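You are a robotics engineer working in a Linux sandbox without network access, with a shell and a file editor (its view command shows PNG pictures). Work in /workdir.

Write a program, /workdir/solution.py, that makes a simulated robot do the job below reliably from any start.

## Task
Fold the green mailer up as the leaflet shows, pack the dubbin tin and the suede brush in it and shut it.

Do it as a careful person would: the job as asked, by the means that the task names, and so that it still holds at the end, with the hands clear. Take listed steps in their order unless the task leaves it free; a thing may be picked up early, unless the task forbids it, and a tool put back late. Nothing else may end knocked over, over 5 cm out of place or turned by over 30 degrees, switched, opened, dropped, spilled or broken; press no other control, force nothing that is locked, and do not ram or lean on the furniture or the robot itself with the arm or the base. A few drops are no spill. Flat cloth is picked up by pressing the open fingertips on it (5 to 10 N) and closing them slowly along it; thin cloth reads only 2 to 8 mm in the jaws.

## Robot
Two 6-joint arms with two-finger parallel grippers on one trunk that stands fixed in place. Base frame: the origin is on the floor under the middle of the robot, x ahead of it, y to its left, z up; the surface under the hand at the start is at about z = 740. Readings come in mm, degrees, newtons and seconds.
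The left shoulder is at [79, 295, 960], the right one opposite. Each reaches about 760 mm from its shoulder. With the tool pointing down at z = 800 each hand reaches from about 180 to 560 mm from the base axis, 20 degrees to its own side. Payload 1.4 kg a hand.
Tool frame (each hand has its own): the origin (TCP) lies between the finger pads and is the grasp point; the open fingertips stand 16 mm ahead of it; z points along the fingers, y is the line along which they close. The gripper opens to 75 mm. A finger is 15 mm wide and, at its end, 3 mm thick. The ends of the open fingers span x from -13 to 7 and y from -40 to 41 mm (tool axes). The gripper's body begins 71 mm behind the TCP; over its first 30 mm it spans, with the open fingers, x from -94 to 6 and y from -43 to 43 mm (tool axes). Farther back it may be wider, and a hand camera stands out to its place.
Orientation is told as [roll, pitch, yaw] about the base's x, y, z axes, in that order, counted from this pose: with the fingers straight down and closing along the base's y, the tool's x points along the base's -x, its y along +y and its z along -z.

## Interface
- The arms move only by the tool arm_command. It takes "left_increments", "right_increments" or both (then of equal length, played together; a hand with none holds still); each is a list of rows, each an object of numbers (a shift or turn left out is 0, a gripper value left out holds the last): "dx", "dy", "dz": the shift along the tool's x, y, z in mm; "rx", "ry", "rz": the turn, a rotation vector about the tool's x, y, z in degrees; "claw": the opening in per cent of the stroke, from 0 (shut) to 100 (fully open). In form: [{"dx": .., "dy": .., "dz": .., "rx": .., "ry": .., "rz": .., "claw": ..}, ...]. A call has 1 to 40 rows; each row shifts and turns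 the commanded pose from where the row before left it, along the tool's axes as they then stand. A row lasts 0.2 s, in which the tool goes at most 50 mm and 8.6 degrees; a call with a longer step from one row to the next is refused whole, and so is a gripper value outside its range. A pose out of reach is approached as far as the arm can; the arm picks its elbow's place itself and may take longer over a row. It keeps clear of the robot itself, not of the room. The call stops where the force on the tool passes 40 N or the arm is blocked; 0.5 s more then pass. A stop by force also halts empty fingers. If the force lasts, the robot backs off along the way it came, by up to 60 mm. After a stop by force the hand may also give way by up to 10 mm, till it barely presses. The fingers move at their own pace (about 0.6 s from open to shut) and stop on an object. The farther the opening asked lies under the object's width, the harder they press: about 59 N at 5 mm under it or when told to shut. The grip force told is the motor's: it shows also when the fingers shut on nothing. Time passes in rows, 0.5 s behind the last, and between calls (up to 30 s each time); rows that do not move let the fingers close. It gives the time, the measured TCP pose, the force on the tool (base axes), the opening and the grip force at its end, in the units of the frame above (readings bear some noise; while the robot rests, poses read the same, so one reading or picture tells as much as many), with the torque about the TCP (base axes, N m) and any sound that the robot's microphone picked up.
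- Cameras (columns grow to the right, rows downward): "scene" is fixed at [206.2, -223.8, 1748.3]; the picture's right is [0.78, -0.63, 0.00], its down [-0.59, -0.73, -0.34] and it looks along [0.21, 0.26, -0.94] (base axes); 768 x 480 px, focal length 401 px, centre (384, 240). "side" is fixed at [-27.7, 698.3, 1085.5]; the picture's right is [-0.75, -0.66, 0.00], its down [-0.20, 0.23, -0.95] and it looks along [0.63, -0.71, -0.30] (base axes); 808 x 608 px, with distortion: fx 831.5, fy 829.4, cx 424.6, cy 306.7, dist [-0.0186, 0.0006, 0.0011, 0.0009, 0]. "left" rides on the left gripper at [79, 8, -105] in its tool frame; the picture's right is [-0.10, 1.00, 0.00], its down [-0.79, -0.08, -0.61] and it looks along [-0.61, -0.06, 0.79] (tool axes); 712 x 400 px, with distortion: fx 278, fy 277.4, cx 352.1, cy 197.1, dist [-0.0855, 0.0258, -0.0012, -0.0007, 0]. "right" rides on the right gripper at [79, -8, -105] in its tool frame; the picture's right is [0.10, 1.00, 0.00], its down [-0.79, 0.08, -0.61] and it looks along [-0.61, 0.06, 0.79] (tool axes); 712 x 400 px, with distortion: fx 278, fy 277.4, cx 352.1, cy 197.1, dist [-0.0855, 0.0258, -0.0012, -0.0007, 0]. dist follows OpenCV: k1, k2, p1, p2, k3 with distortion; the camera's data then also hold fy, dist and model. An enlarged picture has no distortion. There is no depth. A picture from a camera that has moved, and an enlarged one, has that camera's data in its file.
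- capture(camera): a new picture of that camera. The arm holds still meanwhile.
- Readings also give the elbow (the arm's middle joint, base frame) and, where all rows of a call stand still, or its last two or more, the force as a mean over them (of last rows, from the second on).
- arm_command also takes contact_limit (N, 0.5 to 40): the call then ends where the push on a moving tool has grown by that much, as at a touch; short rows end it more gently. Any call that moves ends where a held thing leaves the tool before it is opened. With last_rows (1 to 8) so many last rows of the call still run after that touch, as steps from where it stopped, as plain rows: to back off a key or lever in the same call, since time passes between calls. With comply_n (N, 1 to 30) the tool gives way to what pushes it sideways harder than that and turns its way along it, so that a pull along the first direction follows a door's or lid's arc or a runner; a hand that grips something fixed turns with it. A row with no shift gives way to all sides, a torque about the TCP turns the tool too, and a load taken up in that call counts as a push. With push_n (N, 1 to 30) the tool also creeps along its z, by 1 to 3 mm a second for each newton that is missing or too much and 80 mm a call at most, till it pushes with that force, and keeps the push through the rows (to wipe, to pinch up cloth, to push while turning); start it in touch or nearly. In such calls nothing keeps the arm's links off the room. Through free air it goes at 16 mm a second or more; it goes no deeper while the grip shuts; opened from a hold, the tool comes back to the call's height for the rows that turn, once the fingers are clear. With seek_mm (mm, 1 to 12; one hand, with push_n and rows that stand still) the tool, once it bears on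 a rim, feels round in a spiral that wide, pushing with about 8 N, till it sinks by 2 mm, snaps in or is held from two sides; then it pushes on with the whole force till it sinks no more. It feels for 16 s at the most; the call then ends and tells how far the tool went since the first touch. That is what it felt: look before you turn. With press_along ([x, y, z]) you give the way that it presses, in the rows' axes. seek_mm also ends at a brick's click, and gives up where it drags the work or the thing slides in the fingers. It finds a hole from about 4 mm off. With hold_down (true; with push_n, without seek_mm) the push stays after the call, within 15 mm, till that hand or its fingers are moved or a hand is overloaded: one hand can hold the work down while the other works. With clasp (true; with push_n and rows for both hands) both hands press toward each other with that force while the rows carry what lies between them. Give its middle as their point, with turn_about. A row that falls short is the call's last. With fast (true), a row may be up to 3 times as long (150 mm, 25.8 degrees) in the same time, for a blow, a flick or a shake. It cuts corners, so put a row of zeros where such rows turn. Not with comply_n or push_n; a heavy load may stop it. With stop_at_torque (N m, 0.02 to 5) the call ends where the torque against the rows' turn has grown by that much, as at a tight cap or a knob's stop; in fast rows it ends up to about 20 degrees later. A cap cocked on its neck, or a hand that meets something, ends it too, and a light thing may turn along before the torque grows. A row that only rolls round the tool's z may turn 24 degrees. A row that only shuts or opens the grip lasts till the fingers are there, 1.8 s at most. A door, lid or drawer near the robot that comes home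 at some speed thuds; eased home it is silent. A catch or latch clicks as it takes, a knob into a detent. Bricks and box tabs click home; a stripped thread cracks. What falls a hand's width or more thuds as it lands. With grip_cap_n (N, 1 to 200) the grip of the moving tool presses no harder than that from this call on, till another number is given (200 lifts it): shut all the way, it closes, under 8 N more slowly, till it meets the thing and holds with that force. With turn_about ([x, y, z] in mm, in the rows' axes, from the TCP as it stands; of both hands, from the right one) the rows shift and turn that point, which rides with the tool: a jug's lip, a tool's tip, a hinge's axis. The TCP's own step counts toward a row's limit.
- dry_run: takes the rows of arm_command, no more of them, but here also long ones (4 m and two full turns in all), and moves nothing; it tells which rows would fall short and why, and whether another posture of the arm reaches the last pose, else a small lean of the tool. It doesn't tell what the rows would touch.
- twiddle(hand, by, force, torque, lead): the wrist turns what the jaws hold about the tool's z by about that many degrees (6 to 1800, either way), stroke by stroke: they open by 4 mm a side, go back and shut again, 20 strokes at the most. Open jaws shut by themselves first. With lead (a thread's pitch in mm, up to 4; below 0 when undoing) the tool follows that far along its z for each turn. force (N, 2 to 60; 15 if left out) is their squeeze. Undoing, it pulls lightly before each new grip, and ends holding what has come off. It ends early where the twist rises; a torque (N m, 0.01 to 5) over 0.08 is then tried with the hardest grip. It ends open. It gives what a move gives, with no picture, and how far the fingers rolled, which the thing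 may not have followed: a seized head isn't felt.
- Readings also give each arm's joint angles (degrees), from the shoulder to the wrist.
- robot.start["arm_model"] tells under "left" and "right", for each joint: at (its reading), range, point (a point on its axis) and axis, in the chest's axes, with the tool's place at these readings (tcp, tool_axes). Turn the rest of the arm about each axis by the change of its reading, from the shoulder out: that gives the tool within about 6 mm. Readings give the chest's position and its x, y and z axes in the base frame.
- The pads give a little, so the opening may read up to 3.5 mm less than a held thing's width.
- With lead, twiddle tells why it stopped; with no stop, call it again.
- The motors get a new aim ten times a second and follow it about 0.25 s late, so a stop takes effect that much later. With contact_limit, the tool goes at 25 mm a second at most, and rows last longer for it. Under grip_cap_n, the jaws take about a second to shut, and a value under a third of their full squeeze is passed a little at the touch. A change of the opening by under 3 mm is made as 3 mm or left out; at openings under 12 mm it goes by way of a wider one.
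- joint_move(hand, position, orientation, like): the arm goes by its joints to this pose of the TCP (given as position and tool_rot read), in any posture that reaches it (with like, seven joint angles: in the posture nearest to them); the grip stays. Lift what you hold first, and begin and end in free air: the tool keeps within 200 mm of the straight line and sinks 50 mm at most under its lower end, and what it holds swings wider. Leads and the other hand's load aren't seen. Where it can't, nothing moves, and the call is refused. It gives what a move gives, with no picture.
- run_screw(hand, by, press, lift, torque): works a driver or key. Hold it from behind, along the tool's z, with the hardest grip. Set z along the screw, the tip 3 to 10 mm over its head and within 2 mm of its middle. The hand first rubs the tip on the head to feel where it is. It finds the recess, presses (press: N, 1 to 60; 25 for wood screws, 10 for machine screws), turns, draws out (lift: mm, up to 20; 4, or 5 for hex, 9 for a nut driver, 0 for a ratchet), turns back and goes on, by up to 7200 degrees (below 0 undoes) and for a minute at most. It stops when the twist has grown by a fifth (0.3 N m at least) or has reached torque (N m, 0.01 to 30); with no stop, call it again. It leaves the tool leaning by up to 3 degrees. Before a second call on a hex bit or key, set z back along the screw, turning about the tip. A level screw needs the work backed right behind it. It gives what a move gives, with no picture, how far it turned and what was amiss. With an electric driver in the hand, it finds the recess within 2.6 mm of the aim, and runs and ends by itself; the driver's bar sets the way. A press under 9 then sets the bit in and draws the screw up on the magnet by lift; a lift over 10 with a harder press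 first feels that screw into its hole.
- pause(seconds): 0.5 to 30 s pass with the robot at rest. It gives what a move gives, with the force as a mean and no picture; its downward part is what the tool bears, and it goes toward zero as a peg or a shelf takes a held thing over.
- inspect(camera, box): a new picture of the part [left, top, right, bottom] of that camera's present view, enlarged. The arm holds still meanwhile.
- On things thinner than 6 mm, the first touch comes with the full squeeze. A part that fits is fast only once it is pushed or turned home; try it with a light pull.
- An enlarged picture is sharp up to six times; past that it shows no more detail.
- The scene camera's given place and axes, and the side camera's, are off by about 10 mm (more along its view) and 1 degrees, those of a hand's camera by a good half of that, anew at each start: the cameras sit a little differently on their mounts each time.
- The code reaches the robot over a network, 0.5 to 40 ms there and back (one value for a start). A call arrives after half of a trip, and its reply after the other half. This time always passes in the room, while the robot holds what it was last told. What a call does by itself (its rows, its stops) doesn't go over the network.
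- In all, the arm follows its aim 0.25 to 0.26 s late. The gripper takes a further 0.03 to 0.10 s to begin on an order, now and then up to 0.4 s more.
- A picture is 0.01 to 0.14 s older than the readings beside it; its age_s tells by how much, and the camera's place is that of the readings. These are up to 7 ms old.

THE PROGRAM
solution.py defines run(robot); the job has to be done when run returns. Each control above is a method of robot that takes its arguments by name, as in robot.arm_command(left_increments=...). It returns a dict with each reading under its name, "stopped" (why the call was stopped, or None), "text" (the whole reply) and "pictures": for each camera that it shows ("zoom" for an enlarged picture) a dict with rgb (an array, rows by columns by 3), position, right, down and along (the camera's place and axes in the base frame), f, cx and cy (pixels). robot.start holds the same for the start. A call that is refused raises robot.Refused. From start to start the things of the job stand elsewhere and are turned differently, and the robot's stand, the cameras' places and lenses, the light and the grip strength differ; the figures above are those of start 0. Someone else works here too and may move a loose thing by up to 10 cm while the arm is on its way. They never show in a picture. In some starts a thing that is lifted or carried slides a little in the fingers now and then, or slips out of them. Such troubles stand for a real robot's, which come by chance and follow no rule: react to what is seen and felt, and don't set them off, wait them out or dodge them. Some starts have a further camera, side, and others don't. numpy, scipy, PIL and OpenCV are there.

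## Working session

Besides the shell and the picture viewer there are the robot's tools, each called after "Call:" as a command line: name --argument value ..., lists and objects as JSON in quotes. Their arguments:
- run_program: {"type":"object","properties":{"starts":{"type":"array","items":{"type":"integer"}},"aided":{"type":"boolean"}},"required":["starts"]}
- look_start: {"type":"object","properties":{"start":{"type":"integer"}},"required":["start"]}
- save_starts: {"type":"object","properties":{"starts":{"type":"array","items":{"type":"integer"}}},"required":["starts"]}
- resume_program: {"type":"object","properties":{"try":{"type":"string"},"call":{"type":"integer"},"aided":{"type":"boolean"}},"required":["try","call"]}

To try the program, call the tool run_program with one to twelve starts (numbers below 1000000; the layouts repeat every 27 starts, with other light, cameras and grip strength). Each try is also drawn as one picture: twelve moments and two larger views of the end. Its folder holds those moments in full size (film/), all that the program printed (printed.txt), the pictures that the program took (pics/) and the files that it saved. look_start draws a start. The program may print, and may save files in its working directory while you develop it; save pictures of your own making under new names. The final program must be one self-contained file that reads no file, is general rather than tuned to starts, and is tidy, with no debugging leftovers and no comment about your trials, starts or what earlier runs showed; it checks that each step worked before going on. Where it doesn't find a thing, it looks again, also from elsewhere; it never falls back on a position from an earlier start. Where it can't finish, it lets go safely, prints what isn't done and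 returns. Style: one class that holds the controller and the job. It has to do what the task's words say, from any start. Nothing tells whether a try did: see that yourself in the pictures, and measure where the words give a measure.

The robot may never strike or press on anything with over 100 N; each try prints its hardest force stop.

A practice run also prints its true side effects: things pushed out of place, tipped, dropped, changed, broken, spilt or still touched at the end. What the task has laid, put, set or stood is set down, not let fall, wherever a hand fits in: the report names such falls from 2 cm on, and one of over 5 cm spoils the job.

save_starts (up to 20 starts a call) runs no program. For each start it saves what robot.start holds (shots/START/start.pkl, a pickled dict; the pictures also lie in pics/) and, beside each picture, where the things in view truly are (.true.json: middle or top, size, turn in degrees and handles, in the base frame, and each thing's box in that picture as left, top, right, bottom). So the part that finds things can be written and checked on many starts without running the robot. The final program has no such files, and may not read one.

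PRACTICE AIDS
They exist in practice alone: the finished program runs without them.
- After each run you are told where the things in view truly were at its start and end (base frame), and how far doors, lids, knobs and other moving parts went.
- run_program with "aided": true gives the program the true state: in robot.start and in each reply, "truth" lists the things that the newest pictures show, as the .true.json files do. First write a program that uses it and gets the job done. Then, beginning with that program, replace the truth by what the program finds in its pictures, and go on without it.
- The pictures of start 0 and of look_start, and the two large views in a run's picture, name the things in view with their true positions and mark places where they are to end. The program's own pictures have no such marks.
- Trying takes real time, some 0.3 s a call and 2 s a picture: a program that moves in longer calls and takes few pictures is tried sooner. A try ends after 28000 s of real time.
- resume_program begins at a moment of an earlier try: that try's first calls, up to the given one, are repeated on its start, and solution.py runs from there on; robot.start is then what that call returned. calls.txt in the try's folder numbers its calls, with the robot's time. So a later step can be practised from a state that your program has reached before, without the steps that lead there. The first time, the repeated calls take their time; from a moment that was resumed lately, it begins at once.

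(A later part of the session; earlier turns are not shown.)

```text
truly, parts that move: green mailer left inner wall turns from 90 (shut) to 0 (open) degrees: 0 at the start, 0 to 106.2 on the way, 98.5 at the end; green mailer left wall top turns from 90 (shut) to 0 (open) degrees: 0 at the start, 0 to 99.4 on the way, 80.6 at the end; green mailer left front ear turns from 90 (shut) to 0 (open) degrees: -0 at the start, -27.3 to 156.4 on the way, 89.5 at the end; green mailer left outer wall turns from 90 (shut) to 0 (open) degrees: -0 at the start, -0 to 90.6 on the way, 89.5 at the end; green mailer left back ear turns from 90 (shut) to 0 (open) degrees: 0 at the start, -27.9 to 149.6 on the way, 89.5 at the end; green mailer right front ear turns from 90 (shut) to 0 (open) degrees: -0 at the start, -27.3 to 161.6 on the way, 89.5 at the end; green mailer front wall turns from 90 (shut) to 0 (open) degrees: 0 at the start, 0 to 145.9 on the way, 89.4 at the end; green mailer right outer wall turns from 90 (shut) to 0 (open) degrees: -0 at the start, -0 to 90.7 on the way, 89.5 at the end

start 47: the program ran to its end; ended at 1567 s after 913 calls; force stops 0; side effects: none; picture: runs/098_start47/film.png
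truly, at the start (base frame, mm): green mailer middle [483.0, 78.0, 741.0], turned -71.0 degrees; dubbin tin middle [496.0, 295.0, 750.0], turned -64.0 degrees; green mailer inside top [487.0, 80.0, 743.0], turned -71.0 degrees; suede brush middle [718.0, -239.0, 752.0], turned -62.0 degrees; scrap tray middle [510.0, -465.0, 752.0], turned -90.0 degrees; boot stud middle [558.0, -600.0, 870.0], turned -90.0 degrees; worn stud middle [602.0, -600.0, 866.0], turned -90.0 degrees; green mailer left inner wall middle [429.0, 237.0, 741.0], turned to 0.0 degrees (shut 90.0, open 0.0); green mailer left wall top middle [438.0, 212.0, 741.0], turned to 0.0 degrees (shut 90.0, open 0.0); green mailer left front ear middle [376.0, 156.0, 741.0], turned to -0.0 degrees (shut 90.0, open 0.0); green mailer left outer wall middle [447.0, 185.0, 741.0], turned to -0.0 degrees (shut 90.0, open 0.0)
truly, at the end (base frame, mm): green mailer middle [434.0, 7.0, 741.0], turned 8.0 degrees; dubbin tin middle [403.0, 13.0, 753.0], turned 34.0 degrees; green mailer inside top [433.0, 11.0, 743.0], turned 8.0 degrees; suede brush middle [461.0, 12.0, 755.0], turned 91.0 degrees; scrap tray middle [510.0, -465.0, 752.0], turned -90.0 degrees; boot stud middle [558.0, -600.0, 870.0], turned -90.0 degrees; worn stud middle [602.0, -600.0, 866.0], turned -90.0 degrees; green mailer back wall middle [426.0, 60.0, 766.0], turned to 91.1 degrees (shut 90.0, open 0.0); green mailer left front ear middle [354.0, -36.0, 765.0], turned to 89.5 degrees (shut 90.0, open 0.0); green mailer front wall middle [442.0, -46.0, 766.0], turned to 89.4 degrees (shut 90.0, open 0.0); green mailer tuck flap middle [442.0, -43.0, 765.0], turned to 87.9 degrees (shut 90.0, open 0.0); green mailer left back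 ear middle [345.0, 24.0, 764.0], turned to 89.5 degrees (shut 90.0, open 0.0); green mailer left wall top middle [350.0, -5.0, 791.0], turned to 81.2 degrees (shut 90.0, open 0.0); green mailer left outer wall middle [346.0, -6.0, 766.0], turned to 89.5 degrees (shut 90.0, open 0.0); green mailer left inner wall middle [353.0, -5.0, 768.0], turned to 97.9 degrees (shut 90.0, open 0.0); green mailer left lid wing middle [361.0, -3.0, 771.0], turned to 102.1 degrees (shut 90.0, open 0.0)
truly, parts that move: green mailer left inner wall turns from 90 (shut) to 0 (open) degrees: 0 at the start, 0 to 106.6 on the way, 97.9 at the end; green mailer left wall top turns from 90 (shut) to 0 (open) degrees: 0 at the start, 0 to 99.5 on the way, 81.2 at the end; green mailer left front ear turns from 90 (shut) to 0 (open) degrees: -0 at the start, -28 to 154 on the way, 89.5 at the end; green mailer left outer wall turns from 90 (shut) to 0 (open) degrees: -0 at the start, -0 to 90.5 on the way, 89.5 at the end; green mailer right front ear turns from 90 (shut) to 0 (open) degrees: -0 at the start, -28 to 157.5 on the way, 89.5 at the end; green mailer left back ear turns from 90 (shut) to 0 (open) degrees: 0 at the start, -27.9 to 143.1 on the way, 89.5 at the end; green mailer left lid wing turns from 90 (shut) to 0 (open) degrees: 0 at the start, 0 to 172 on the way, 102.1 at the end; green mailer front wall turns from 90 (shut) to 0 (open) degrees: 0 at the start, 0 to 146.7 on the way, 89.4 at the end

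start 41: the program ran to its end; ended at 1589 s after 896 calls; force stops 0; side effects: none; picture: runs/098_start41/film.png
truly, at the start (base frame, mm): green mailer middle [458.0, -176.0, 741.0], turned 146.0 degrees; dubbin tin middle [502.0, 88.0, 750.0], turned -32.0 degrees; green mailer inside top [455.0, -180.0, 743.0], turned 146.0 degrees; suede brush middle [588.0, -410.0, 752.0], turned -96.0 degrees; green mailer tuck flap middle [331.0, -365.0, 741.0], turned to -0.0 degrees (shut 90.0, open 0.0); green mailer lid middle [371.0, -305.0, 741.0], turned to -0.0 degrees (shut 90.0, open 0.0); green mailer right lid wing middle [292.0, -253.0, 741.0], turned to 0.0 degrees (shut 90.0, open 0.0); green mailer back wall middle [414.0, -241.0, 741.0], turned to -0.0 degrees (shut 90.0, open 0.0); green mailer right back ear middle [325.0, -180.0, 741.0], turned to 0.0 degrees (shut 90.0, open 0.0); green mailer left lid wing middle [449.0, -358.0, 741.0], turned to 0.0 degrees (shut 90.0, open 0.0); green mailer left back ear middle [505.0, -300.0, 741.0], turned to 0.0 degrees (shut 90.0, open 0.0); green mailer right outer wall middle [364.0, -113.0, 741.0], turned to -0.0 degrees (shut 90.0, open 0.0); green mailer right wall top middle [341.0, -98.0, 741.0], turned to 0.0 degrees (shut 90.0, open 0.0); green mailer right inner wall middle [318.0, -83.0, 741.0], turned to 0.0 degrees (shut 90.0, open 0.0); green mailer left outer wall middle [551.0, -240.0, 741.0], turned to -0.0 degrees (shut 90.0, open 0.0); green mailer left wall top middle [575.0, -255.0, 741.0], turned to 0.0 degrees (shut 90.0, open 0.0)
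truly, at the end (base frame, mm): green mailer middle [440.0, 4.0, 741.0], turned 5.0 degrees; dubbin tin middle [405.0, 10.0, 753.0], turned 85.0 degrees; green mailer inside top [439.0, 8.0, 743.0], turned 5.0 degrees; suede brush middle [469.0, 9.0, 755.0], turned 89.0 degrees; scrap tray middle [460.0, -565.0, 752.0], turned -90.0 degrees; boot stud middle [508.0, -700.0, 870.0], turned -90.0 degrees; worn stud middle [552.0, -700.0, 866.0], turned -90.0 degrees; green mailer back wall middle [435.0, 57.0, 766.0], turned to 91.1 degrees (shut 90.0, open 0.0); green mailer left front ear middle [358.0, -34.0, 765.0], turned to 89.5 degrees (shut 90.0, open 0.0); green mailer front wall middle [444.0, -50.0, 766.0], turned to 89.4 degrees (shut 90.0, open 0.0); green mailer left back ear middle [352.0, 26.0, 764.0], turned to 89.5 degrees (shut 90.0, open 0.0); green mailer tuck flap middle [444.0, -47.0, 765.0], turned to 87.9 degrees (shut 90.0, open 0.0); green mailer left wall top middle [355.0, -4.0, 791.0], turned to 79.6 degrees (shut 90.0, open 0.0); green mailer left outer wall middle [352.0, -4.0, 766.0], turned to 89.5 degrees (shut 90.0, open 0.0); green mailer left inner wall middle [359.0, -3.0, 768.0], turned to 99.5 degrees (shut 90.0, open 0.0); green mailer left lid wing middle [367.0, -3.0, 771.0], turned to 102.3 degrees (shut 90.0, open 0.0)
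truly, parts that move: green mailer tuck flap turns from 90 (shut) to 0 (open) degrees: -0 at the start, -14.3 to 109.4 on the way, 87.9 at the end; green mailer lid turns from 90 (shut) to 0 (open) degrees: -0 at the start, -25 to 91.5 on the way, 91.5 at the end; green mailer right lid wing turns from 90 (shut) to 0 (open) degrees: 0 at the start, 0 to 172 on the way, 88.7 at the end; green mailer back wall turns from 90 (shut) to 0 (open) degrees: -0 at the start, -0.7 to 142.6 on the way, 91.1 at the end; green mailer right back ear turns from 90 (shut) to 0 (open) degrees: 0 at the start, -18.4 to 135.1 on the way, 89.5 at the end; green mailer left lid wing turns from 90 (shut) to 0 (open) degrees: 0 at the start, -1.4 to 172 on the way, 102.3 at the end; green mailer left back ear turns from 90 (shut) to 0 (open) degrees: 0 at the start, -18.4 to 148.8 on the way, 89.5 at the end; green mailer right outer wall turns from 90 (shut) to 0 (open) degrees: -0 at the start, -0 to 90.7 on the way, 89.5 at the end

start 58: the program ran to its end; ended at 1293 s after 756 calls; force stops 1, the hardest at 40 N; side effects: none; picture: runs/098_start58/film.png
truly, at the start (base frame, mm): green mailer middle [490.0, 136.0, 741.0], turned 170.0 degrees; dubbin tin middle [405.0, 355.0, 750.0], turned -71.0 degrees; green mailer inside top [489.0, 132.0, 743.0], turned 170.0 degrees; suede brush middle [610.0, -246.0, 752.0], turned 65.0 degrees; boot stud middle [508.0, -500.0, 870.0], turned -90.0 degrees; green mailer right inner wall middle [324.0, 164.0, 741.0], turned to 0.0 degrees (shut 90.0, open 0.0); green mailer right front ear middle [396.0, 230.0, 741.0], turned to -0.0 degrees (shut 90.0, open 0.0); green mailer right wall top middle [351.0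, 160.0, 741.0], turned to 0.0 degrees (shut 90.0, open 0.0); green mailer right outer wall middle [378.0, 155.0, 741.0], turned to -0.0 degrees (shut 90.0, open 0.0); worn stud middle [552.0, -500.0, 866.0], turned -90.0 degrees; scrap tray middle [460.0, -365.0, 752.0], turned -90.0 degrees; green mailer right back ear middle [370.0, 79.0, 741.0], turned to 0.0 degrees (shut 90.0, open 0.0); green mailer front wall middle [503.0, 213.0, 741.0], turned to 0.0 degrees (shut 90.0, open 0.0); green mailer back wall middle [477.0, 59.0, 741.0], turned to -0.0 degrees (shut 90.0, open 0.0); green mailer right lid wing middle [370.0, -2.0, 741.0], turned to 0.0 degrees (shut 90.0, open 0.0); green mailer left front ear middle [609.0, 194.0, 741.0], turned to -0.0 degrees (shut 90.0, open 0.0)
truly, at the end (base frame, mm): green mailer middle [452.0, -9.0, 741.0], turned 1.0 degrees; dubbin tin middle [410.0, 4.0, 753.0], turned 2.0 degrees; green mailer inside top [452.0, -5.0, 743.0], turned 1.0 degrees; suede brush middle [483.0, -5.0, 755.0], turned 91.0 degrees; boot stud middle [508.0, -500.0, 870.0], turned -90.0 degrees; scrap tray middle [460.0, -365.0, 752.0], turned -90.0 degrees; worn stud middle [552.0, -500.0, 866.0], turned -90.0 degrees; green mailer left front ear middle [367.0, -41.0, 765.0], turned to 89.5 degrees (shut 90.0, open 0.0); green mailer front wall middle [452.0, -63.0, 766.0], turned to 89.4 degrees (shut 90.0, open 0.0); green mailer tuck flap middle [453.0, -60.0, 765.0], turned to 87.9 degrees (shut 90.0, open 0.0); green mailer back wall middle [451.0, 44.0, 766.0], turned to 91.1 degrees (shut 90.0, open 0.0); green mailer left back ear middle [366.0, 20.0, 764.0], turned to 89.5 degrees (shut 90.0, open 0.0); green mailer left wall top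 middle [367.0, -10.0, 791.0], turned to 81.3 degrees (shut 90.0, open 0.0); green mailer left outer wall middle [363.0, -10.0, 766.0], turned to 89.5 degrees (shut 90.0, open 0.0); green mailer left lid wing middle [378.0, -10.0, 771.0], turned to 101.0 degrees (shut 90.0, open 0.0); green mailer left inner wall middle [370.0, -10.0, 768.0], turned to 97.7 degrees (shut 90.0, open 0.0)
truly, parts that move: green mailer right inner wall turns from 90 (shut) to 0 (open) degrees: 0 at the start, 0 to 111.1 on the way, 99.2 at the end; green mailer right front ear turns from 90 (shut) to 0 (open) degrees: -0 at the start, -25.7 to 155.3 on the way, 89.5 at the end; green mailer right wall top turns from 90 (shut) to 0 (open) degrees: 0 at the start, 0 to 96.4 on the way, 79.8 at the end; green mailer right outer wall turns from 90 (shut) to 0 (open) degrees: -0 at the start, -0 to 90.6 on the way, 89.5 at the end; green mailer right back ear turns from 90 (shut) to 0 (open) degrees: 0 at the start, -24.4 to 150.2 on the way, 89.5 at the end; green mailer front wall turns from 90 (shut) to 0 (open) degrees: 0 at the start, 0 to 145.3 on the way, 89.4 at the end; green mailer back wall turns from 90 (shut) to 0 (open) degrees: -0 at the start, -0.4 to 144.8 on the way, 91.1 at the end; green mailer right lid wing turns from 90 (shut) to 0 (open) degrees: 0 at the start, 0 to 172 on the way, 88.7 at the end

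start 63: the program ran to its end; ended at 1421 s after 818 calls; force stops 0; side effects: none; picture: runs/098_start63/film.png
truly, at the start (base frame, mm): green mailer middle [351.0, 6.0, 741.0], turned -82.0 degrees; dubbin tin middle [469.0, 288.0, 750.0], turned 106.0 degrees; green mailer inside top [355.0, 6.0, 743.0], turned -82.0 degrees; suede brush middle [564.0, -205.0, 752.0], turned 164.0 degrees; boot stud middle [458.0, -600.0, 870.0], turned -90.0 degrees; worn stud middle [502.0, -600.0, 866.0], turned -90.0 degrees; green mailer left inner wall middle [327.0, 172.0, 741.0], turned to 0.0 degrees (shut 90.0, open 0.0); green mailer left wall top middle [331.0, 145.0, 741.0], turned to 0.0 degrees (shut 90.0, open 0.0); green mailer left outer wall middle [335.0, 118.0, 741.0], turned to -0.0 degrees (shut 90.0, open 0.0); scrap tray middle [410.0, -465.0, 752.0], turned -90.0 degrees; green mailer left back ear middle [412.0, 124.0, 741.0], turned to 0.0 degrees (shut 90.0, open 0.0); green mailer left front ear middle [260.0, 102.0, 741.0], turned to -0.0 degrees (shut 90.0, open 0.0); green mailer left lid wing middle [492.0, 121.0, 741.0], turned to 0.0 degrees (shut 90.0, open 0.0); green mailer back wall middle [429.0, 17.0, 741.0], turned to -0.0 degrees (shut 90.0, open 0.0); green mailer front wall middle [274.0, -5.0, 741.0], turned to 0.0 degrees (shut 90.0, open 0.0); green mailer lid middle [504.0, 28.0, 741.0], turned to -0.0 degrees (shut 90.0, open 0.0)
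truly, at the end (base frame, mm): green mailer middle [434.0, 8.0, 741.0], turned 1.0 degrees; dubbin tin middle [405.0, 21.0, 753.0], turned -164.0 degrees; green mailer inside top [434.0, 12.0, 743.0], turned 1.0 degrees; suede brush middle [467.0, 11.0, 755.0], turned -88.0 degrees; scrap tray middle [410.0, -465.0, 752.0], turned -90.0 degrees; boot stud middle [458.0, -600.0, 870.0], turned -90.0 degrees; worn stud middle [502.0, -600.0, 866.0], turned -90.0 degrees; green mailer back wall middle [433.0, 61.0, 766.0], turned to 91.1 degrees (shut 90.0, open 0.0); green mailer left back ear middle [349.0, 36.0, 764.0], turned to 89.5 degrees (shut 90.0, open 0.0); green mailer front wall middle [436.0, -46.0, 766.0], turned to 89.4 degrees (shut 90.0, open 0.0); green mailer left front ear middle [350.0, -25.0, 765.0], turned to 89.5 degrees (shut 90.0, open 0.0); green mailer tuck flap middle [436.0, -43.0, 765.0], turned to 87.9 degrees (shut 90.0, open 0.0); green mailer left wall top middle [349.0, 6.0, 791.0], turned to 81.2 degrees (shut 90.0, open 0.0); green mailer left lid wing middle [361.0, 6.0, 771.0], turned to 102.0 degrees (shut 90.0, open 0.0); green mailer left inner wall middle [353.0, 6.0, 768.0], turned to 97.8 degrees (shut 90.0, open 0.0); green mailer left outer wall middle [346.0, 5.0, 766.0], turned to 89.5 degrees (shut 90.0, open 0.0)
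truly, parts that move: green mailer left inner wall turns from 90 (shut) to 0 (open) degrees: 0 at the start, 0 to 105.7 on the way, 97.8 at the end; green mailer left wall top turns from 90 (shut) to 0 (open) degrees: 0 at the start, 0 to 99.3 on the way, 81.2 at the end; green mailer left outer wall turns from 90 (shut) to 0 (open) degrees: -0 at the start, -0 to 90.5 on the way, 89.5 at the end; green mailer left back ear turns from 90 (shut) to 0 (open) degrees: 0 at the start, -31.8 to 136.9 on the way, 89.5 at the end; green mailer left front ear turns from 90 (shut) to 0 (open) degrees: -0 at the start, -29.4 to 150.9 on the way, 89.5 at the end; green mailer left lid wing turns from 90 (shut) to 0 (open) degrees: 0 at the start, 0 to 172 on the way, 102 at the end; green mailer back wall turns from 90 (shut) to 0 (open) degrees: -0 at the start, -0.3 to 147.5 on the way, 91.1 at the end; green mailer front wall turns from 90 (shut) to 0 (open) degrees: 0 at the start, 0 to 147 on the way, 89.4 at the end

start 57: the program ran to its end; ended at 1528 s after 899 calls; force stops 0; side effects: none; picture: runs/098_start57/film.png
truly, at the start (base frame, mm): green mailer middle [409.0, -19.0, 741.0], turned -72.0 degrees; dubbin tin middle [561.0, 219.0, 750.0], turned -41.0 degrees; green mailer inside top [413.0, -18.0, 743.0], turned -72.0 degrees; suede brush middle [511.0, -292.0, 752.0], turned 37.0 degrees; boot stud middle [508.0, -600.0, 870.0], turned -90.0 degrees; scrap tray middle [460.0, -465.0, 752.0], turned -90.0 degrees; worn stud middle [552.0, -600.0, 866.0], turned -90.0 degrees; green mailer left inner wall middle [358.0, 141.0, 741.0], turned to 0.0 degrees (shut 90.0, open 0.0); green mailer right front ear middle [369.0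, -145.0, 741.0], turned to -0.0 degrees (shut 90.0, open 0.0); green mailer right inner wall middle [460.0, -179.0, 741.0], turned to 0.0 degrees (shut 90.0, open 0.0); green mailer left wall top middle [366.0, 115.0, 741.0], turned to 0.0 degrees (shut 90.0, open 0.0)
truly, at the end (base frame, mm): green mailer middle [434.0, -1.0, 741.0], turned 0.0 degrees; dubbin tin middle [400.0, 12.0, 753.0], turned 49.0 degrees; green mailer inside top [434.0, 3.0, 743.0], turned 0.0 degrees; suede brush middle [463.0, 2.0, 755.0], turned 90.0 degrees; scrap tray middle [460.0, -465.0, 752.0], turned -90.0 degrees; boot stud middle [508.0, -600.0, 870.0], turned -90.0 degrees; worn stud middle [552.0, -600.0, 866.0], turned -90.0 degrees; green mailer back wall middle [434.0, 52.0, 766.0], turned to 91.1 degrees (shut 90.0, open 0.0); green mailer left back ear middle [349.0, 29.0, 764.0], turned to 89.5 degrees (shut 90.0, open 0.0); green mailer front wall middle [434.0, -55.0, 766.0], turned to 89.5 degrees (shut 90.0, open 0.0); green mailer tuck flap middle [434.0, -52.0, 765.0], turned to 87.9 degrees (shut 90.0, open 0.0); green mailer left front ear middle [349.0, -32.0, 765.0], turned to 89.5 degrees (shut 90.0, open 0.0); green mailer left wall top middle [349.0, -1.0, 791.0], turned to 80.3 degrees (shut 90.0, open 0.0)
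truly, parts that move: green mailer left inner wall turns from 90 (shut) to 0 (open) degrees: 0 at the start, 0 to 110.8 on the way, 98.8 at the end; green mailer right front ear turns from 90 (shut) to 0 (open) degrees: -0 at the start, -29.6 to 168 on the way, 89.5 at the end; green mailer right inner wall turns from 90 (shut) to 0 (open) degrees: 0 at the start, 0 to 109.9 on the way, 98.6 at the end; green mailer left wall top turns from 90 (shut) to 0 (open) degrees: 0 at the start, -0.1 to 98.7 on the way, 80.3 at the end; green mailer right wall top turns from 90 (shut) to 0 (open) degrees: 0 at the start, 0 to 92.2 on the way, 80.4 at the end; green mailer right outer wall turns from 90 (shut) to 0 (open) degrees: -0 at the start, -0 to 90.8 on the way, 89.5 at the end; green mailer front wall turns from 90 (shut) to 0 (open) degrees: 0 at the start, 0 to 147 on the way, 89.5 at the end; green mailer right back ear turns from 90 (shut) to 0 (open) degrees: 0 at the start, -28.4 to 132.9 on the way, 89.5 at the end

start 56: the program ran to its end; ended at 1420 s after 822 calls; force stops 2, the hardest at 40 N; side effects: none; picture: runs/098_start56/film.png
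truly, at the start (base frame, mm): green mailer middle [326.0, 71.0, 741.0], turned -83.0 degrees; dubbin tin middle [312.0, 375.0, 750.0], turned 137.0 degrees; green mailer inside top [330.0, 71.0, 743.0], turned -83.0 degrees; suede brush middle [416.0, -179.0, 752.0], turned -58.0 degrees; green mailer left wall top middle [309.0, 210.0, 741.0], turned to 0.0 degrees (shut 90.0, open 0.0); green mailer left inner wall middle [306.0, 238.0, 741.0], turned to 0.0 degrees (shut 90.0, open 0.0); green mailer left outer wall middle [312.0, 183.0, 741.0], turned to -0.0 degrees (shut 90.0, open 0.0); green mailer right front ear middle [263.0, -46.0, 741.0], turned to -0.0 degrees (shut 90.0, open 0.0); green mailer left back ear middle [389.0, 187.0, 741.0], turned to 0.0 degrees (shut 90.0, open 0.0); green mailer right outer wall middle [340.0, -42.0, 741.0], turned to -0.0 degrees (shut 90.0, open 0.0); green mailer right wall top middle [343.0, -69.0, 741.0], turned to 0.0 degrees (shut 90.0, open 0.0); green mailer front wall middle [249.0, 61.0, 741.0], turned to 0.0 degrees (shut 90.0, open 0.0); green mailer left front ear middle [237.0, 169.0, 741.0], turned to -0.0 degrees (shut 90.0, open 0.0); green mailer right inner wall middle [346.0, -96.0, 741.0], turned to 0.0 degrees (shut 90.0, open 0.0); green mailer left lid wing middle [469.0, 183.0, 741.0], turned to 0.0 degrees (shut 90.0, open 0.0); green mailer right back ear middle [415.0, -27.0, 741.0], turned to 0.0 degrees (shut 90.0, open 0.0)
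truly, at the end (base frame, mm): green mailer middle [448.0, -9.0, 741.0], turned 2.0 degrees; dubbin tin middle [408.0, 4.0, 753.0], turned 177.0 degrees; green mailer inside top [448.0, -5.0, 743.0], turned 2.0 degrees; suede brush middle [481.0, -4.0, 755.0], turned 92.0 degrees; boot stud middle [408.0, -500.0, 870.0], turned -90.0 degrees; worn stud middle [452.0, -500.0, 866.0], turned -90.0 degrees; scrap tray middle [360.0, -365.0, 752.0], turned -90.0 degrees; green mailer left front ear middle [364.0, -43.0, 765.0], turned to 89.5 degrees (shut 90.0, open 0.0); green mailer front wall middle [450.0, -62.0, 766.0], turned to 89.4 degrees (shut 90.0, open 0.0); green mailer tuck flap middle [450.0, -59.0, 765.0], turned to 88.0 degrees (shut 90.0, open 0.0); green mailer back wall middle [446.0, 44.0, 766.0], turned to 91.1 degrees (shut 90.0, open 0.0); green mailer left wall top middle [363.0, -12.0, 791.0], turned to 81.0 degrees (shut 90.0, open 0.0); green mailer left back ear middle [362.0, 18.0, 764.0], turned to 89.5 degrees (shut 90.0, open 0.0); green mailer left outer wall middle [360.0, -12.0, 766.0], turned to 89.5 degrees (shut 90.0, open 0.0); green mailer left lid wing middle [375.0, -12.0, 771.0], turned to 102.2 degrees (shut 90.0, open 0.0); green mailer left inner wall middle [367.0, -12.0, 768.0], turned to 98.0 degrees (shut 90.0, open 0.0)
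truly, parts that move: green mailer left wall top turns from 90 (shut) to 0 (open) degrees: 0 at the start, 0 to 98.2 on the way, 81 at the end; green mailer left inner wall turns from 90 (shut) to 0 (open) degrees: 0 at the start, 0 to 106.9 on the way, 98 at the end; green mailer left outer wall turns from 90 (shut) to 0 (open) degrees: -0 at the start, -0 to 90.6 on the way, 89.5 at the end; green mailer right front ear turns from 90 (shut) to 0 (open) degrees: -0 at the start, -24.9 to 156.6 on the way, 89.5 at the end; green mailer left back ear turns from 90 (shut) to 0 (open) degrees: 0 at the start, -24.2 to 142.6 on the way, 89.5 at the end; green mailer right outer wall turns from 90 (shut) to 0 (open) degrees: -0 at the start, -0 to 90.6 on the way, 89.5 at the end; green mailer right wall top turns from 90 (shut) to 0 (open) degrees: 0 at the start, 0 to 95.4 on the way, 80.3 at the end; green mailer front wall turns from 90 (shut) to 0 (open) degrees: 0 at the start, 0 to 145 on the way, 89.4 at the end
```

```bash
cd /workdir && cp -r src src_098 && ls runs | tail -20 && for d in runs/098_start*; do echo "== $d"; grep '^!!' $d/log.txt | head -10; tail -3 $d/printed.txt 2>/dev/null | cut -c1-200; done
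```

```text
092_start44
092_start45
092_start49
092_start52
092_start53
095_start33
096_start33
097_start33
098_start33
098_start37
098_start41
098_start45
098_start47
098_start51
098_start53
098_start56
098_start57
098_start58
098_start63
098_start67
== runs/098_start33
!! set the brush aside: the right hand fell short
!! set the brush aside: the right hand fell short
!! The mailer is folded, packed and shut.
== runs/098_start37
!! The mailer is folded, packed and shut.
== runs/098_start41
!! The mailer is folded, packed and shut.
== runs/098_start45
!! pack the tin: the left hand was stopped
!! The mailer is folded, packed and shut.
== runs/098_start47
!! set the tin aside: the tin is not where it was
!! push the brush back: the brush cannot be made out
!! bend the tuck flap: the mailer is not as it was
!! bend the tuck flap: the mailer is not as it was
!! bend the tuck flap: the right hand does not hold what it should
!! The mailer is folded, packed and shut.
== runs/098_start51
!! The mailer is folded, packed and shut.
== runs/098_start53
!! pack the brush: the brush is not where it was
!! The mailer is folded, packed and shut.
== runs/098_start56
!! set the tin aside: the left hand was stopped
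!! The mailer is folded, packed and shut.
== runs/098_start57
!! The mailer is folded, packed and shut.
== runs/098_start58
!! The mailer is folded, packed and shut.
== runs/098_start63
!! The mailer is folded, packed and shut.
== runs/098_start67
!! The mailer is folded, packed and shut.
```

```bash
cd /workdir && cat mk.py && wc -l src/*.py && cat src/h_job.py
```

```text
"""mk.py final | mk.py dev [stop-words] [run step [nsteps]]"""
import sys,glob,pickle,base64,zlib
src=''.join(open(f).read() for f in sorted(glob.glob('src/?_*.py')))
if sys.argv[1]=='dev':
    a=sys.argv[2:]; stop=a[0] if a else ''; res=''; last=200
    if len(a)>1:
        r=glob.glob(f'runs/{a[1]}*')[0]; t,D=pickle.load(open(f'{r}/s{a[2]}.pkl','rb')); res=base64.b64encode(zlib.compress(pickle.dumps(D))).decode()
        if len(a)>3: last=int(a[2])+int(a[3])
        print(r[5:],[l.split()[0] for l in open(r+'/calls.txt') if len(l.split())>1 and l.split()[1]==str(t)])
    src=src[:src.index('\n\ndef run(robot)')]+open('src/dev.py').read()+f'STOP={stop!r}; LAST={last}\nRESUME={res!r}\n'
import os
if sys.argv[1]=='dev' and os.environ.get('EXP'): src+=open('exp.py').read()
compile(src,'s','exec'); open('solution.py','w').write(src)
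   165 src/a_head.py
   284 src/b_arms.py
    74 src/c_model.py
   317 src/d_vision.py
    88 src/dev.py
   201 src/e_survey.py
   276 src/f_place.py
   387 src/g_fold.py
   127 src/h_job.py
  1919 total

    # ------------------------------------------------------------ the job

    def place_blank(self):
        """The next move that brings the flat blank to where its lid points at one hand, if any is needed."""
        angle = wrap(self.berth[2] - self.state[2])
        if abs(angle) > 14:
            astray = self.hub - self.in_room(BLANK_CENTRE)[:2]
            if np.linalg.norm(astray) < 140 and (push := self.plan_push(self.state[POSE], angle)[1]):
                return f"turn the blank by up to {abs(angle) // 30 * 30 + 30:.0f} degrees", self.turn_blank, *push
            poses = [self.state[POSE] + (*(astray + shift), 0) for shift in product(range(-75, 76, 25), repeat=2)]
            worth = np.reshape([self.plan_push(pose, angle)[0] for pose in poses], (7, 7)).clip(-20)
            best = cv2.blur(worth, (3, 3)).ravel() + worth.ravel()
            if worth.flat[best.argmax()] == -20:
                raise LookupError("there is no room to turn the blank")
            return "slide the blank to where it can be turned", self.drag_blank, poses[best.argmax()]
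        if not self.at(self.berth, 30, 14):
            return "slide the blank between the hands", self.drag_blank, self.berth
        return None

    def next_wall_step(self):
        """The next step toward standing front and back walls, if any is needed."""
        front, back, lid = map(self.angle, ("front", "back", "lid"))
        if front < 8 and back < 12 and lid < 10:
            return self.place_blank() or ("lift the tuck flap", self.lift_tuck, self.lead)
        if not self.at(self.berth, 70, 180):
            return "slide the blank back between the hands", self.drag_blank, self.berth
        if front < 6 or back < 12:
            return "break the walls' creases", self.break_creases, self.lead
        fronts, backs = self.tries["raise the front wall"], self.tries["raise the back wall"]
        if back < 55 and front < (81 if fronts < 2 and not backs else 65):
            return "raise the front wall", self.raise_front, self.lead
        if back < (81 if backs < 3 else 65):
            return "raise the back wall", self.raise_back, self.lead
        return None

    def next_side_step(self):
        """The next step toward finished side walls, if any is needed."""
        for side, word in HANDS.items():
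            if self.angle("outer", side) < 20 and min(self.angle(f"{end} ear", side) for end in ("front", "back")) < 70:
                return f"fold the {word} ears in", self.fold_ears, side
        for side, word in HANDS.items():
            outer, flap = self.angle("outer", side), self.flap(side)
            square, stand = f"square the walls for the {word} side", f"raise the {word} wall"
            roll = f"roll the {word} wall in"
            if crease("outer", side) in self.locked:
                continue
            if 2 * outer + flap < 13:
                return f"curl the {word} flap", self.curl_flap, side
            if min(self.angle("front"), self.angle("back")) < (83 if self.tries[square] < self.tries[roll] + 2 else 0):
                return square, self.square_walls, side
            if outer < 25 or flap < 55 and self.tries[stand] < 2 + self.tries[roll]:
                return stand, self.raise_side, side
            return roll, self.roll_wall, side
        return None

    def next_lid_step(self):
        """The next step toward a shut lid, if any is needed."""
        if self.ajar() < 35:
            return ("press the lid home", self.press_lid) if self.gap > 5 or self.ajar() > 14 else None
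        for side, word in HANDS.items():
            if self.angle("wing", side) < 88 and not self.tries["turn the box sideways"]:
                if not self.at((*self.desk, -90), 32, 10):
                    return "turn the box to face the robot", self.swing_box, (*self.desk, -90)
                return f"fold the {word} wing", self.fold_wing, side
        if not self.at((self.desk[0] - 10, 0, 0), *((90, 35) if self.tries["bend the tuck flap"] else (40, 12))):
            return "turn the box sideways", self.swing_box, (self.desk[0] - 10, 0, 0)
        if not self.brush_seated and self.tries["push the brush back"] < 3:
            return "push the brush back", self.seat_brush
        if self.angle("tuck") < 36:
            return "bend the tuck flap", self.bend_tuck
        return "close the lid", self.close_lid

    def next_step(self):
        """What is to be done next: its description, its method and the method's arguments."""
        if not self.things:
            return self.next_lid_step()
        for name in self.things:
            if not self.wall_down(-1) and self.parking(name)[1] > 18 and self.tries[f"set the {name} aside"] < 3:
                return f"set the {name} aside", self.park, name
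        if not self.tries["turn the box to face the robot"] and (step := self.next_wall_step()):
            return step
        if not self.at((*self.desk, -90), 32, 10):
            return "turn the box to face the robot", self.swing_box, (*self.desk, -90)
        name = "brush" if "brush" in self.things else "tin"
        return self.next_side_step() or (f"pack the {name}", self.pack, name)

    def attempt(self, step, *arguments):
        """Run a step, and look at what came of it."""
        try:
            step(*arguments)
        except (RuntimeError, self.robot.Refused) as trouble:
            print(f"{self.goal}: {trouble}")
            self.command = {side: self.reading(side) for side in HANDS}
        if step in (self.close_lid, self.press_lid):
            self.review_lid()
        else:
            self.survey()
        if step == self.pack:
            self.check_packed(*arguments)
        elif step == self.roll_wall:
            self.check_wall(*arguments)
        elif step == self.park:
            self.spot(*arguments)
        elif self.tries[self.goal] > 1:
            for name in self.things:
                self.spot(name)

    def run(self):
        try:
            self.get_bearings()
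            while step := self.next_step():
                self.goal = step[0]
                self.tries[self.goal] += 1
                if self.tries[self.goal] > TRIES:
                    raise LookupError(f"{TRIES} tries were not enough")
                self.attempt(*step[1:])
            print("The mailer is folded, packed and shut.")
        except (LookupError, RuntimeError, self.robot.Refused) as trouble:
            print(f"Not done: could not {self.goal} ({trouble}); the steps after that are left undone.")
            for side in list(self.busy):
                with suppress(RuntimeError, self.robot.Refused):
                    self.retire(side)


def run(robot):
    MailerPacker(robot).run()
```

```bash
cd /workdir && grep '^#\|^!!' runs/098_start47/log.txt | cut -c1-230; echo; grep '^#\|^!!' runs/098_start67/log.txt | cut -c1-160
```

```text
#0 t23.5 [M=483,78,-71] -> set the tin aside
!! set the tin aside: the tin is not where it was
#1 t42.7 [M=483,78,-71] -> set the tin aside
#2 t73.3 [M=483,78,-71] -> set the brush aside
#3 t95.5 [M=483,78,-71] -> turn the blank by up to 90 degrees
#4 t118.2 [M=464,23,-40] -> turn the blank by up to 60 degrees
#5 t143.2 [M=421,28,-2] -> slide the blank between the hands
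#6 t164.7 [M=448,10,-1] -> lift the tuck flap
#7 t207.2 [M=448,10,-1] -> lift the tuck flap
#8 t250.4 [lid=21 M=448,10,-1] -> break the walls' creases
#9 t323.3 [F=22 B=30 lid=24 tk=-5 M=444,4,-2] -> raise the front wall
#10 t386.9 [F=87 B=30 lid=24 tk=-5 lfe=-12 rfe=-12 M=444,4,-2] -> raise the back wall
#11 t448.9 [F=70 B=86 lid=-5 tk=-5 lfe=-12 lbe=-12 rfe=-12 rbe=-12 M=444,4,-2] -> turn the box to face the robot
#12 t477.9 [F=71 B=87 tk=-6 lfe=-12 lbe=-12 rfe=-12 rbe=-12 M=458,-20,-88] -> set the brush aside
#13 t514.4 [F=71 B=86 tk=-6 lfe=-12 lbe=-12 rfe=-12 rbe=-12 M=448,-3,-90] -> fold the right ears in
#14 t574.5 [F=77 B=77 tk=-6 lfe=-12 lbe=-12 rfe=92 rbe=83 M=448,-3,-90] -> fold the left ears in
#15 t642.4 [F=78 B=76 tk=-6 lfe=90 lbe=84 rfe=92 rbe=83 M=446,-4,-90] -> curl the right flap
#16 t690.1 [F=78 B=76 lid=-2 tk=-6 lfe=90 lbe=84 rfe=92 rbe=83 rt=16 ri=9 M=444,-2,-90] -> square the walls for the right side
#17 t745.7 [F=88 B=86 lid=-2 tk=-6 lfe=90 lbe=84 rfe=92 rbe=83 rt=16 ri=9 M=444,-2,-90] -> raise the right wall
#18 t801.6 [F=87 B=84 lid=-2 tk=-6 lfe=90 lbe=84 rfe=92 rbe=83 ro=51 rt=53 ri=10 M=442,0,-90] -> roll the right wall in
#19 t860.2 [F=88 B=88 lid=-2 tk=-6 lfe=90 lbe=84 rfe=89 rbe=89 ro=90 rt=80 ri=99 M=441,1,-90] -> curl the left flap
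#20 t909.1 [F=88 B=88 lid=-2 tk=-6 lfe=90 lbe=84 lt=15 li=8 rfe=89 rbe=89 ro=90 rt=80 ri=99 M=438,-2,-90] -> raise the left wall
#21 t964.6 [F=88 B=88 lid=-2 tk=-6 lfe=90 lbe=85 lo=51 lt=50 li=9 rfe=89 rbe=89 ro=90 rt=80 ri=99 M=435,-4,-90] -> raise the left wall
#22 t1021.1 [F=88 B=88 lid=-2 tk=-6 lfe=90 lbe=85 lo=51 lt=52 li=9 rfe=89 rbe=89 ro=90 rt=80 ri=99 M=432,-6,-91] -> roll the left wall in
#23 t1077.5 [F=89 B=89 lid=-2 tk=-6 lfe=89 lbe=89 lo=90 lt=81 li=98 rfe=90 rbe=90 ro=90 rt=80 ri=99 M=432,-7,-91] -> pack the brush
#24 t1121.3 [F=89 B=89 lid=-2 tk=-6 lfe=89 lbe=89 lo=90 lt=81 li=98 rfe=90 rbe=90 ro=90 rt=80 ri=99 M=436,-7,-90] brush(26 5 15 1) -> pack the tin
#25 t1162.1 [F=89 B=89 lid=-2 tk=-6 lfe=90 lbe=89 lo=90 lt=81 li=98 rfe=90 rbe=90 ro=90 rt=80 ri=99 M=436,-7,-90] tin(-22 18 13 ) brush(34 5 15 0) -> fold the right wing
#26 t1227.3 [F=89 B=91 tk=-4 lfe=90 lbe=90 lo=90 lt=81 li=98 rfe=90 rbe=90 ro=90 rt=80 ri=99 rw=102 M=442,-4,-89] tin(-22 17 13 ) brush(35 3 15 0) -> fold the left wing
#27 t1293.2 [F=90 B=91 tk=-4 lfe=90 lbe=90 lo=90 lt=81 li=98 lw=102 rfe=90 rbe=90 ro=90 rt=80 ri=99 rw=102 M=448,-7,-90] tin(-22 15 13 ) brush(35 1 15 0) -> turn the box sideways
#28 t1317.3 [F=90 B=91 tk=-4 lfe=90 lbe=90 lo=90 lt=81 li=98 lw=102 rfe=90 rbe=90 ro=90 rt=80 ri=99 rw=102 M=419,7,0] tin(-28 11 13 ) brush(28 -4 15 -4) -> push the brush back
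!! push the brush back: the brush cannot be made out
#29 t1329.9 [F=90 B=91 tk=-4 lfe=90 lbe=90 lo=90 lt=81 li=98 lw=102 rfe=90 rbe=90 ro=90 rt=80 ri=99 rw=102 M=419,7,0] tin(-28 11 13 ) brush(28 -4 15 -4) -> push the brush back
#30 t1357.4 [F=90 B=90 lid=-6 tk=-4 lfe=90 lbe=90 lo=90 lt=81 li=98 lw=102 rfe=90 rbe=90 ro=90 rt=80 ri=99 rw=97 M=426,18,7] tin(-29 11 13 ) brush(29 0 15 -7) -> bend the tuck flap
!! bend the tuck flap: the mailer is not as it was
#31 t1369.4 [F=90 B=90 lid=-6 tk=-4 lfe=90 lbe=90 lo=90 lt=81 li=98 lw=102 rfe=90 rbe=90 ro=90 rt=80 ri=99 rw=97 M=426,18,7] tin(-29 11 13 ) brush(29 0 15 -7) -> bend the tuck flap
!! bend the tuck flap: the mailer is not as it was
#32 t1383.2 [F=90 B=90 lid=-6 tk=-4 lfe=90 lbe=90 lo=90 lt=81 li=98 lw=102 rfe=90 rbe=90 ro=90 rt=80 ri=99 rw=97 M=426,18,7] tin(-29 11 13 ) brush(29 0 15 -7) -> bend the tuck flap
!! bend the tuck flap: the right hand does not hold what it should
#33 t1416.2 [F=90 B=90 lid=-6 tk=-4 lfe=90 lbe=90 lo=90 lt=81 li=98 lw=102 rfe=90 rbe=90 ro=90 rt=80 ri=99 rw=97 M=426,18,7] tin(-29 11 13 ) brush(29 0 15 -7) -> bend the tuck flap
#34 t1463.6 [F=90 B=90 tk=55 lfe=90 lbe=90 lo=90 lt=81 li=98 lw=102 rfe=90 rbe=90 ro=90 rt=80 ri=99 rw=97 M=431,15,7] tin(-29 11 13 ) brush(28 1 15 -7) -> close the lid
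#35 t1532.1 [F=89 B=91 lid=91 tk=88 lfe=90 lbe=90 lo=90 lt=81 li=98 lw=102 rfe=90 rbe=90 ro=90 rt=80 ri=99 rw=97 M=434,7,8] tin(-30 10 13 ) brush(27 1 15 -7) -> press the lid home
#36 t1567.5 [F=89 B=91 lid=92 tk=88 lfe=90 lbe=90 lo=90 lt=81 li=98 lw=102 rfe=90 rbe=90 ro=90 rt=80 ri=99 rw=97 M=434,7,8] tin(-30 10 13 ) brush(27 1 15 -7) -> None
!! The mailer is folded, packed and shut.

#0 t28.8 [M=435,10,-22] -> set the brush aside
#1 t67.8 [M=435,10,-22] -> turn the blank by up to 30 degrees
#2 t92.4 [M=404,9,-1] -> lift the tuck flap
#3 t134.6 [lid=20 M=404,9,-1] -> break the walls' creases
#4 t208.4 [F=19 B=24 lid=24 M=400,3,-1] -> raise the front wall
#5 t265.9 [F=85 B=24 lid=24 lfe=-8 rfe=-8 M=400,3,-1] -> raise the back wall
#6 t326.1 [F=69 B=85 lfe=-8 lbe=-9 rfe=-8 rbe=-9 M=399,0,-3] -> turn the box to face the robot
#7 t352.9 [F=69 B=86 lid=3 lfe=-8 lbe=-9 rfe=-8 rbe=-9 M=462,50,-89] -> fold the right ears in
#8 t419.7 [F=75 B=74 lid=2 lfe=-8 lbe=-9 rfe=88 rbe=85 M=461,50,-89] -> fold the left ears in
#9 t491.3 [F=77 B=74 lid=2 lfe=92 lbe=86 rfe=88 rbe=85 M=461,50,-89] -> curl the right flap
#10 t542.2 [F=77 B=74 lid=2 lfe=92 lbe=86 rfe=88 rbe=85 M=456,53,-89] -> curl the right flap
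#11 t589.3 [F=77 B=74 lid=2 lfe=92 lbe=86 rfe=88 rbe=85 rt=9 ri=10 M=452,56,-89] -> square the walls for the right side
#12 t654.0 [F=86 B=85 lid=-2 lfe=92 lbe=86 rfe=88 rbe=85 rt=9 ri=10 M=450,57,-89] -> raise the right wall
#13 t710.4 [F=86 B=84 lid=-2 lfe=92 lbe=86 rfe=88 rbe=85 ro=48 rt=53 ri=12 M=446,60,-88] -> square the walls for the right side
#14 t768.5 [F=86 B=85 lid=-2 lfe=92 lbe=86 rfe=88 rbe=85 ro=48 rt=53 ri=12 M=445,60,-88] -> roll the right wall in
#15 t843.0 [F=86 B=85 lid=-2 lfe=92 lbe=86 rfe=88 rbe=85 ro=52 rt=55 ri=65 M=444,61,-88] -> roll the right wall in
#16 t922.6 [F=85 B=84 lid=-2 lfe=91 lbe=86 rfe=88 rbe=85 ro=52 rt=54 ri=64 M=443,62,-88] -> square the walls for the right side
#17 t975.1 [F=85 B=85 lid=-2 lfe=91 lbe=86 rfe=88 rbe=85 ro=52 rt=54 ri=64 M=442,63,-88] -> roll the right wall in
#18 t1054.8 [F=85 B=84 lid=-2 lfe=91 lbe=86 rfe=88 rbe=85 ro=52 rt=54 ri=64 M=440,65,-88] -> square the walls for the right side
#19 t1118.5 [F=85 B=85 lid=-2 lfe=91 lbe=86 rfe=88 rbe=85 ro=52 rt=54 ri=64 M=439,66,-88] -> roll the right wall in
#20 t1181.3 [F=88 B=88 lid=-2 lfe=91 lbe=86 rfe=89 rbe=89 ro=90 rt=80 ri=99 M=438,67,-88] -> curl the left flap
#21 t1228.4 [F=88 B=88 lid=-2 lfe=91 lbe=86 lt=12 li=14 rfe=89 rbe=89 ro=90 rt=80 ri=99 M=434,62,-89] -> raise the left wall
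#22 t1288.4 [F=88 B=88 lid=-2 lfe=88 lbe=86 lo=51 lt=57 li=15 rfe=89 rbe=89 ro=90 rt=80 ri=99 M=430,58,-89] -> roll the left wall in
#23 t1344.9 [F=89 B=89 lid=-2 lfe=90 lbe=90 lo=90 lt=81 li=98 rfe=90 rbe=90 ro=90 rt=80 ri=99 M=430,56,-89] -> pack the brush
#24 t1393.8 [F=89 B=89 lid=-2 lfe=90 lbe=90 lo=90 lt=81 li=98 rfe=90 rbe=90 ro=90 rt=80 ri=99 M=432,56,-89] brush(25 4 15 1) -> pack the tin
#25 t1435.9 [F=89 B=89 lid=-2 lfe=90 lbe=90 lo=90 lt=81 li=98 rfe=90 rbe=90 ro=90 rt=80 ri=99 M=432,56,-89] tin(-25 20 13 ) brush(32 3 15 -2) -> fold the right 
#26 t1497.4 [F=89 B=91 lid=3 lfe=90 lbe=90 lo=90 lt=81 li=98 rfe=90 rbe=90 ro=90 rt=80 ri=99 rw=102 M=437,58,-88] tin(-24 19 13 ) brush(32 3 15 -3) -> fold the 
#27 t1558.7 [F=90 B=91 lid=3 lfe=90 lbe=90 lo=90 lt=81 li=98 lw=102 rfe=90 rbe=90 ro=90 rt=80 ri=99 rw=102 M=448,55,-89] tin(-26 15 13 ) brush(31 -1 15 -3) -> t
#28 t1583.1 [F=90 B=91 lid=3 lfe=90 lbe=90 lo=90 lt=81 li=98 lw=102 rfe=90 rbe=90 ro=90 rt=80 ri=99 rw=102 M=446,2,-2] tin(-32 8 13 ) brush(24 -3 15 -6) -> push
#29 t1611.8 [F=90 B=91 lid=2 lfe=90 lbe=90 lo=90 lt=81 li=98 lw=102 rfe=90 rbe=90 ro=90 rt=80 ri=99 rw=83 M=453,5,-3] tin(-33 7 13 ) brush(34 3 15 -1) -> bend t
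#30 t1661.4 [F=90 B=90 tk=53 lfe=90 lbe=90 lo=90 lt=81 li=98 lw=102 rfe=90 rbe=90 ro=90 rt=80 ri=99 rw=83 M=454,1,-4] tin(-33 7 13 ) brush(35 4 15 0) -> close t
#31 t1739.0 [F=89 B=91 lid=92 tk=88 lfe=90 lbe=90 lo=90 lt=81 li=98 lw=102 rfe=90 rbe=90 ro=90 rt=80 ri=99 rw=89 M=457,-5,-3] tin(-34 7 13 ) brush(34 4 15 1) ->
#32 t1777.4 [F=89 B=91 lid=92 tk=88 lfe=90 lbe=90 lo=90 lt=81 li=98 lw=102 rfe=90 rbe=90 ro=90 rt=80 ri=99 rw=89 M=457,-5,-3] tin(-34 7 13 ) brush(34 4 15 1) ->
!! The mailer is folded, packed and shut.
```

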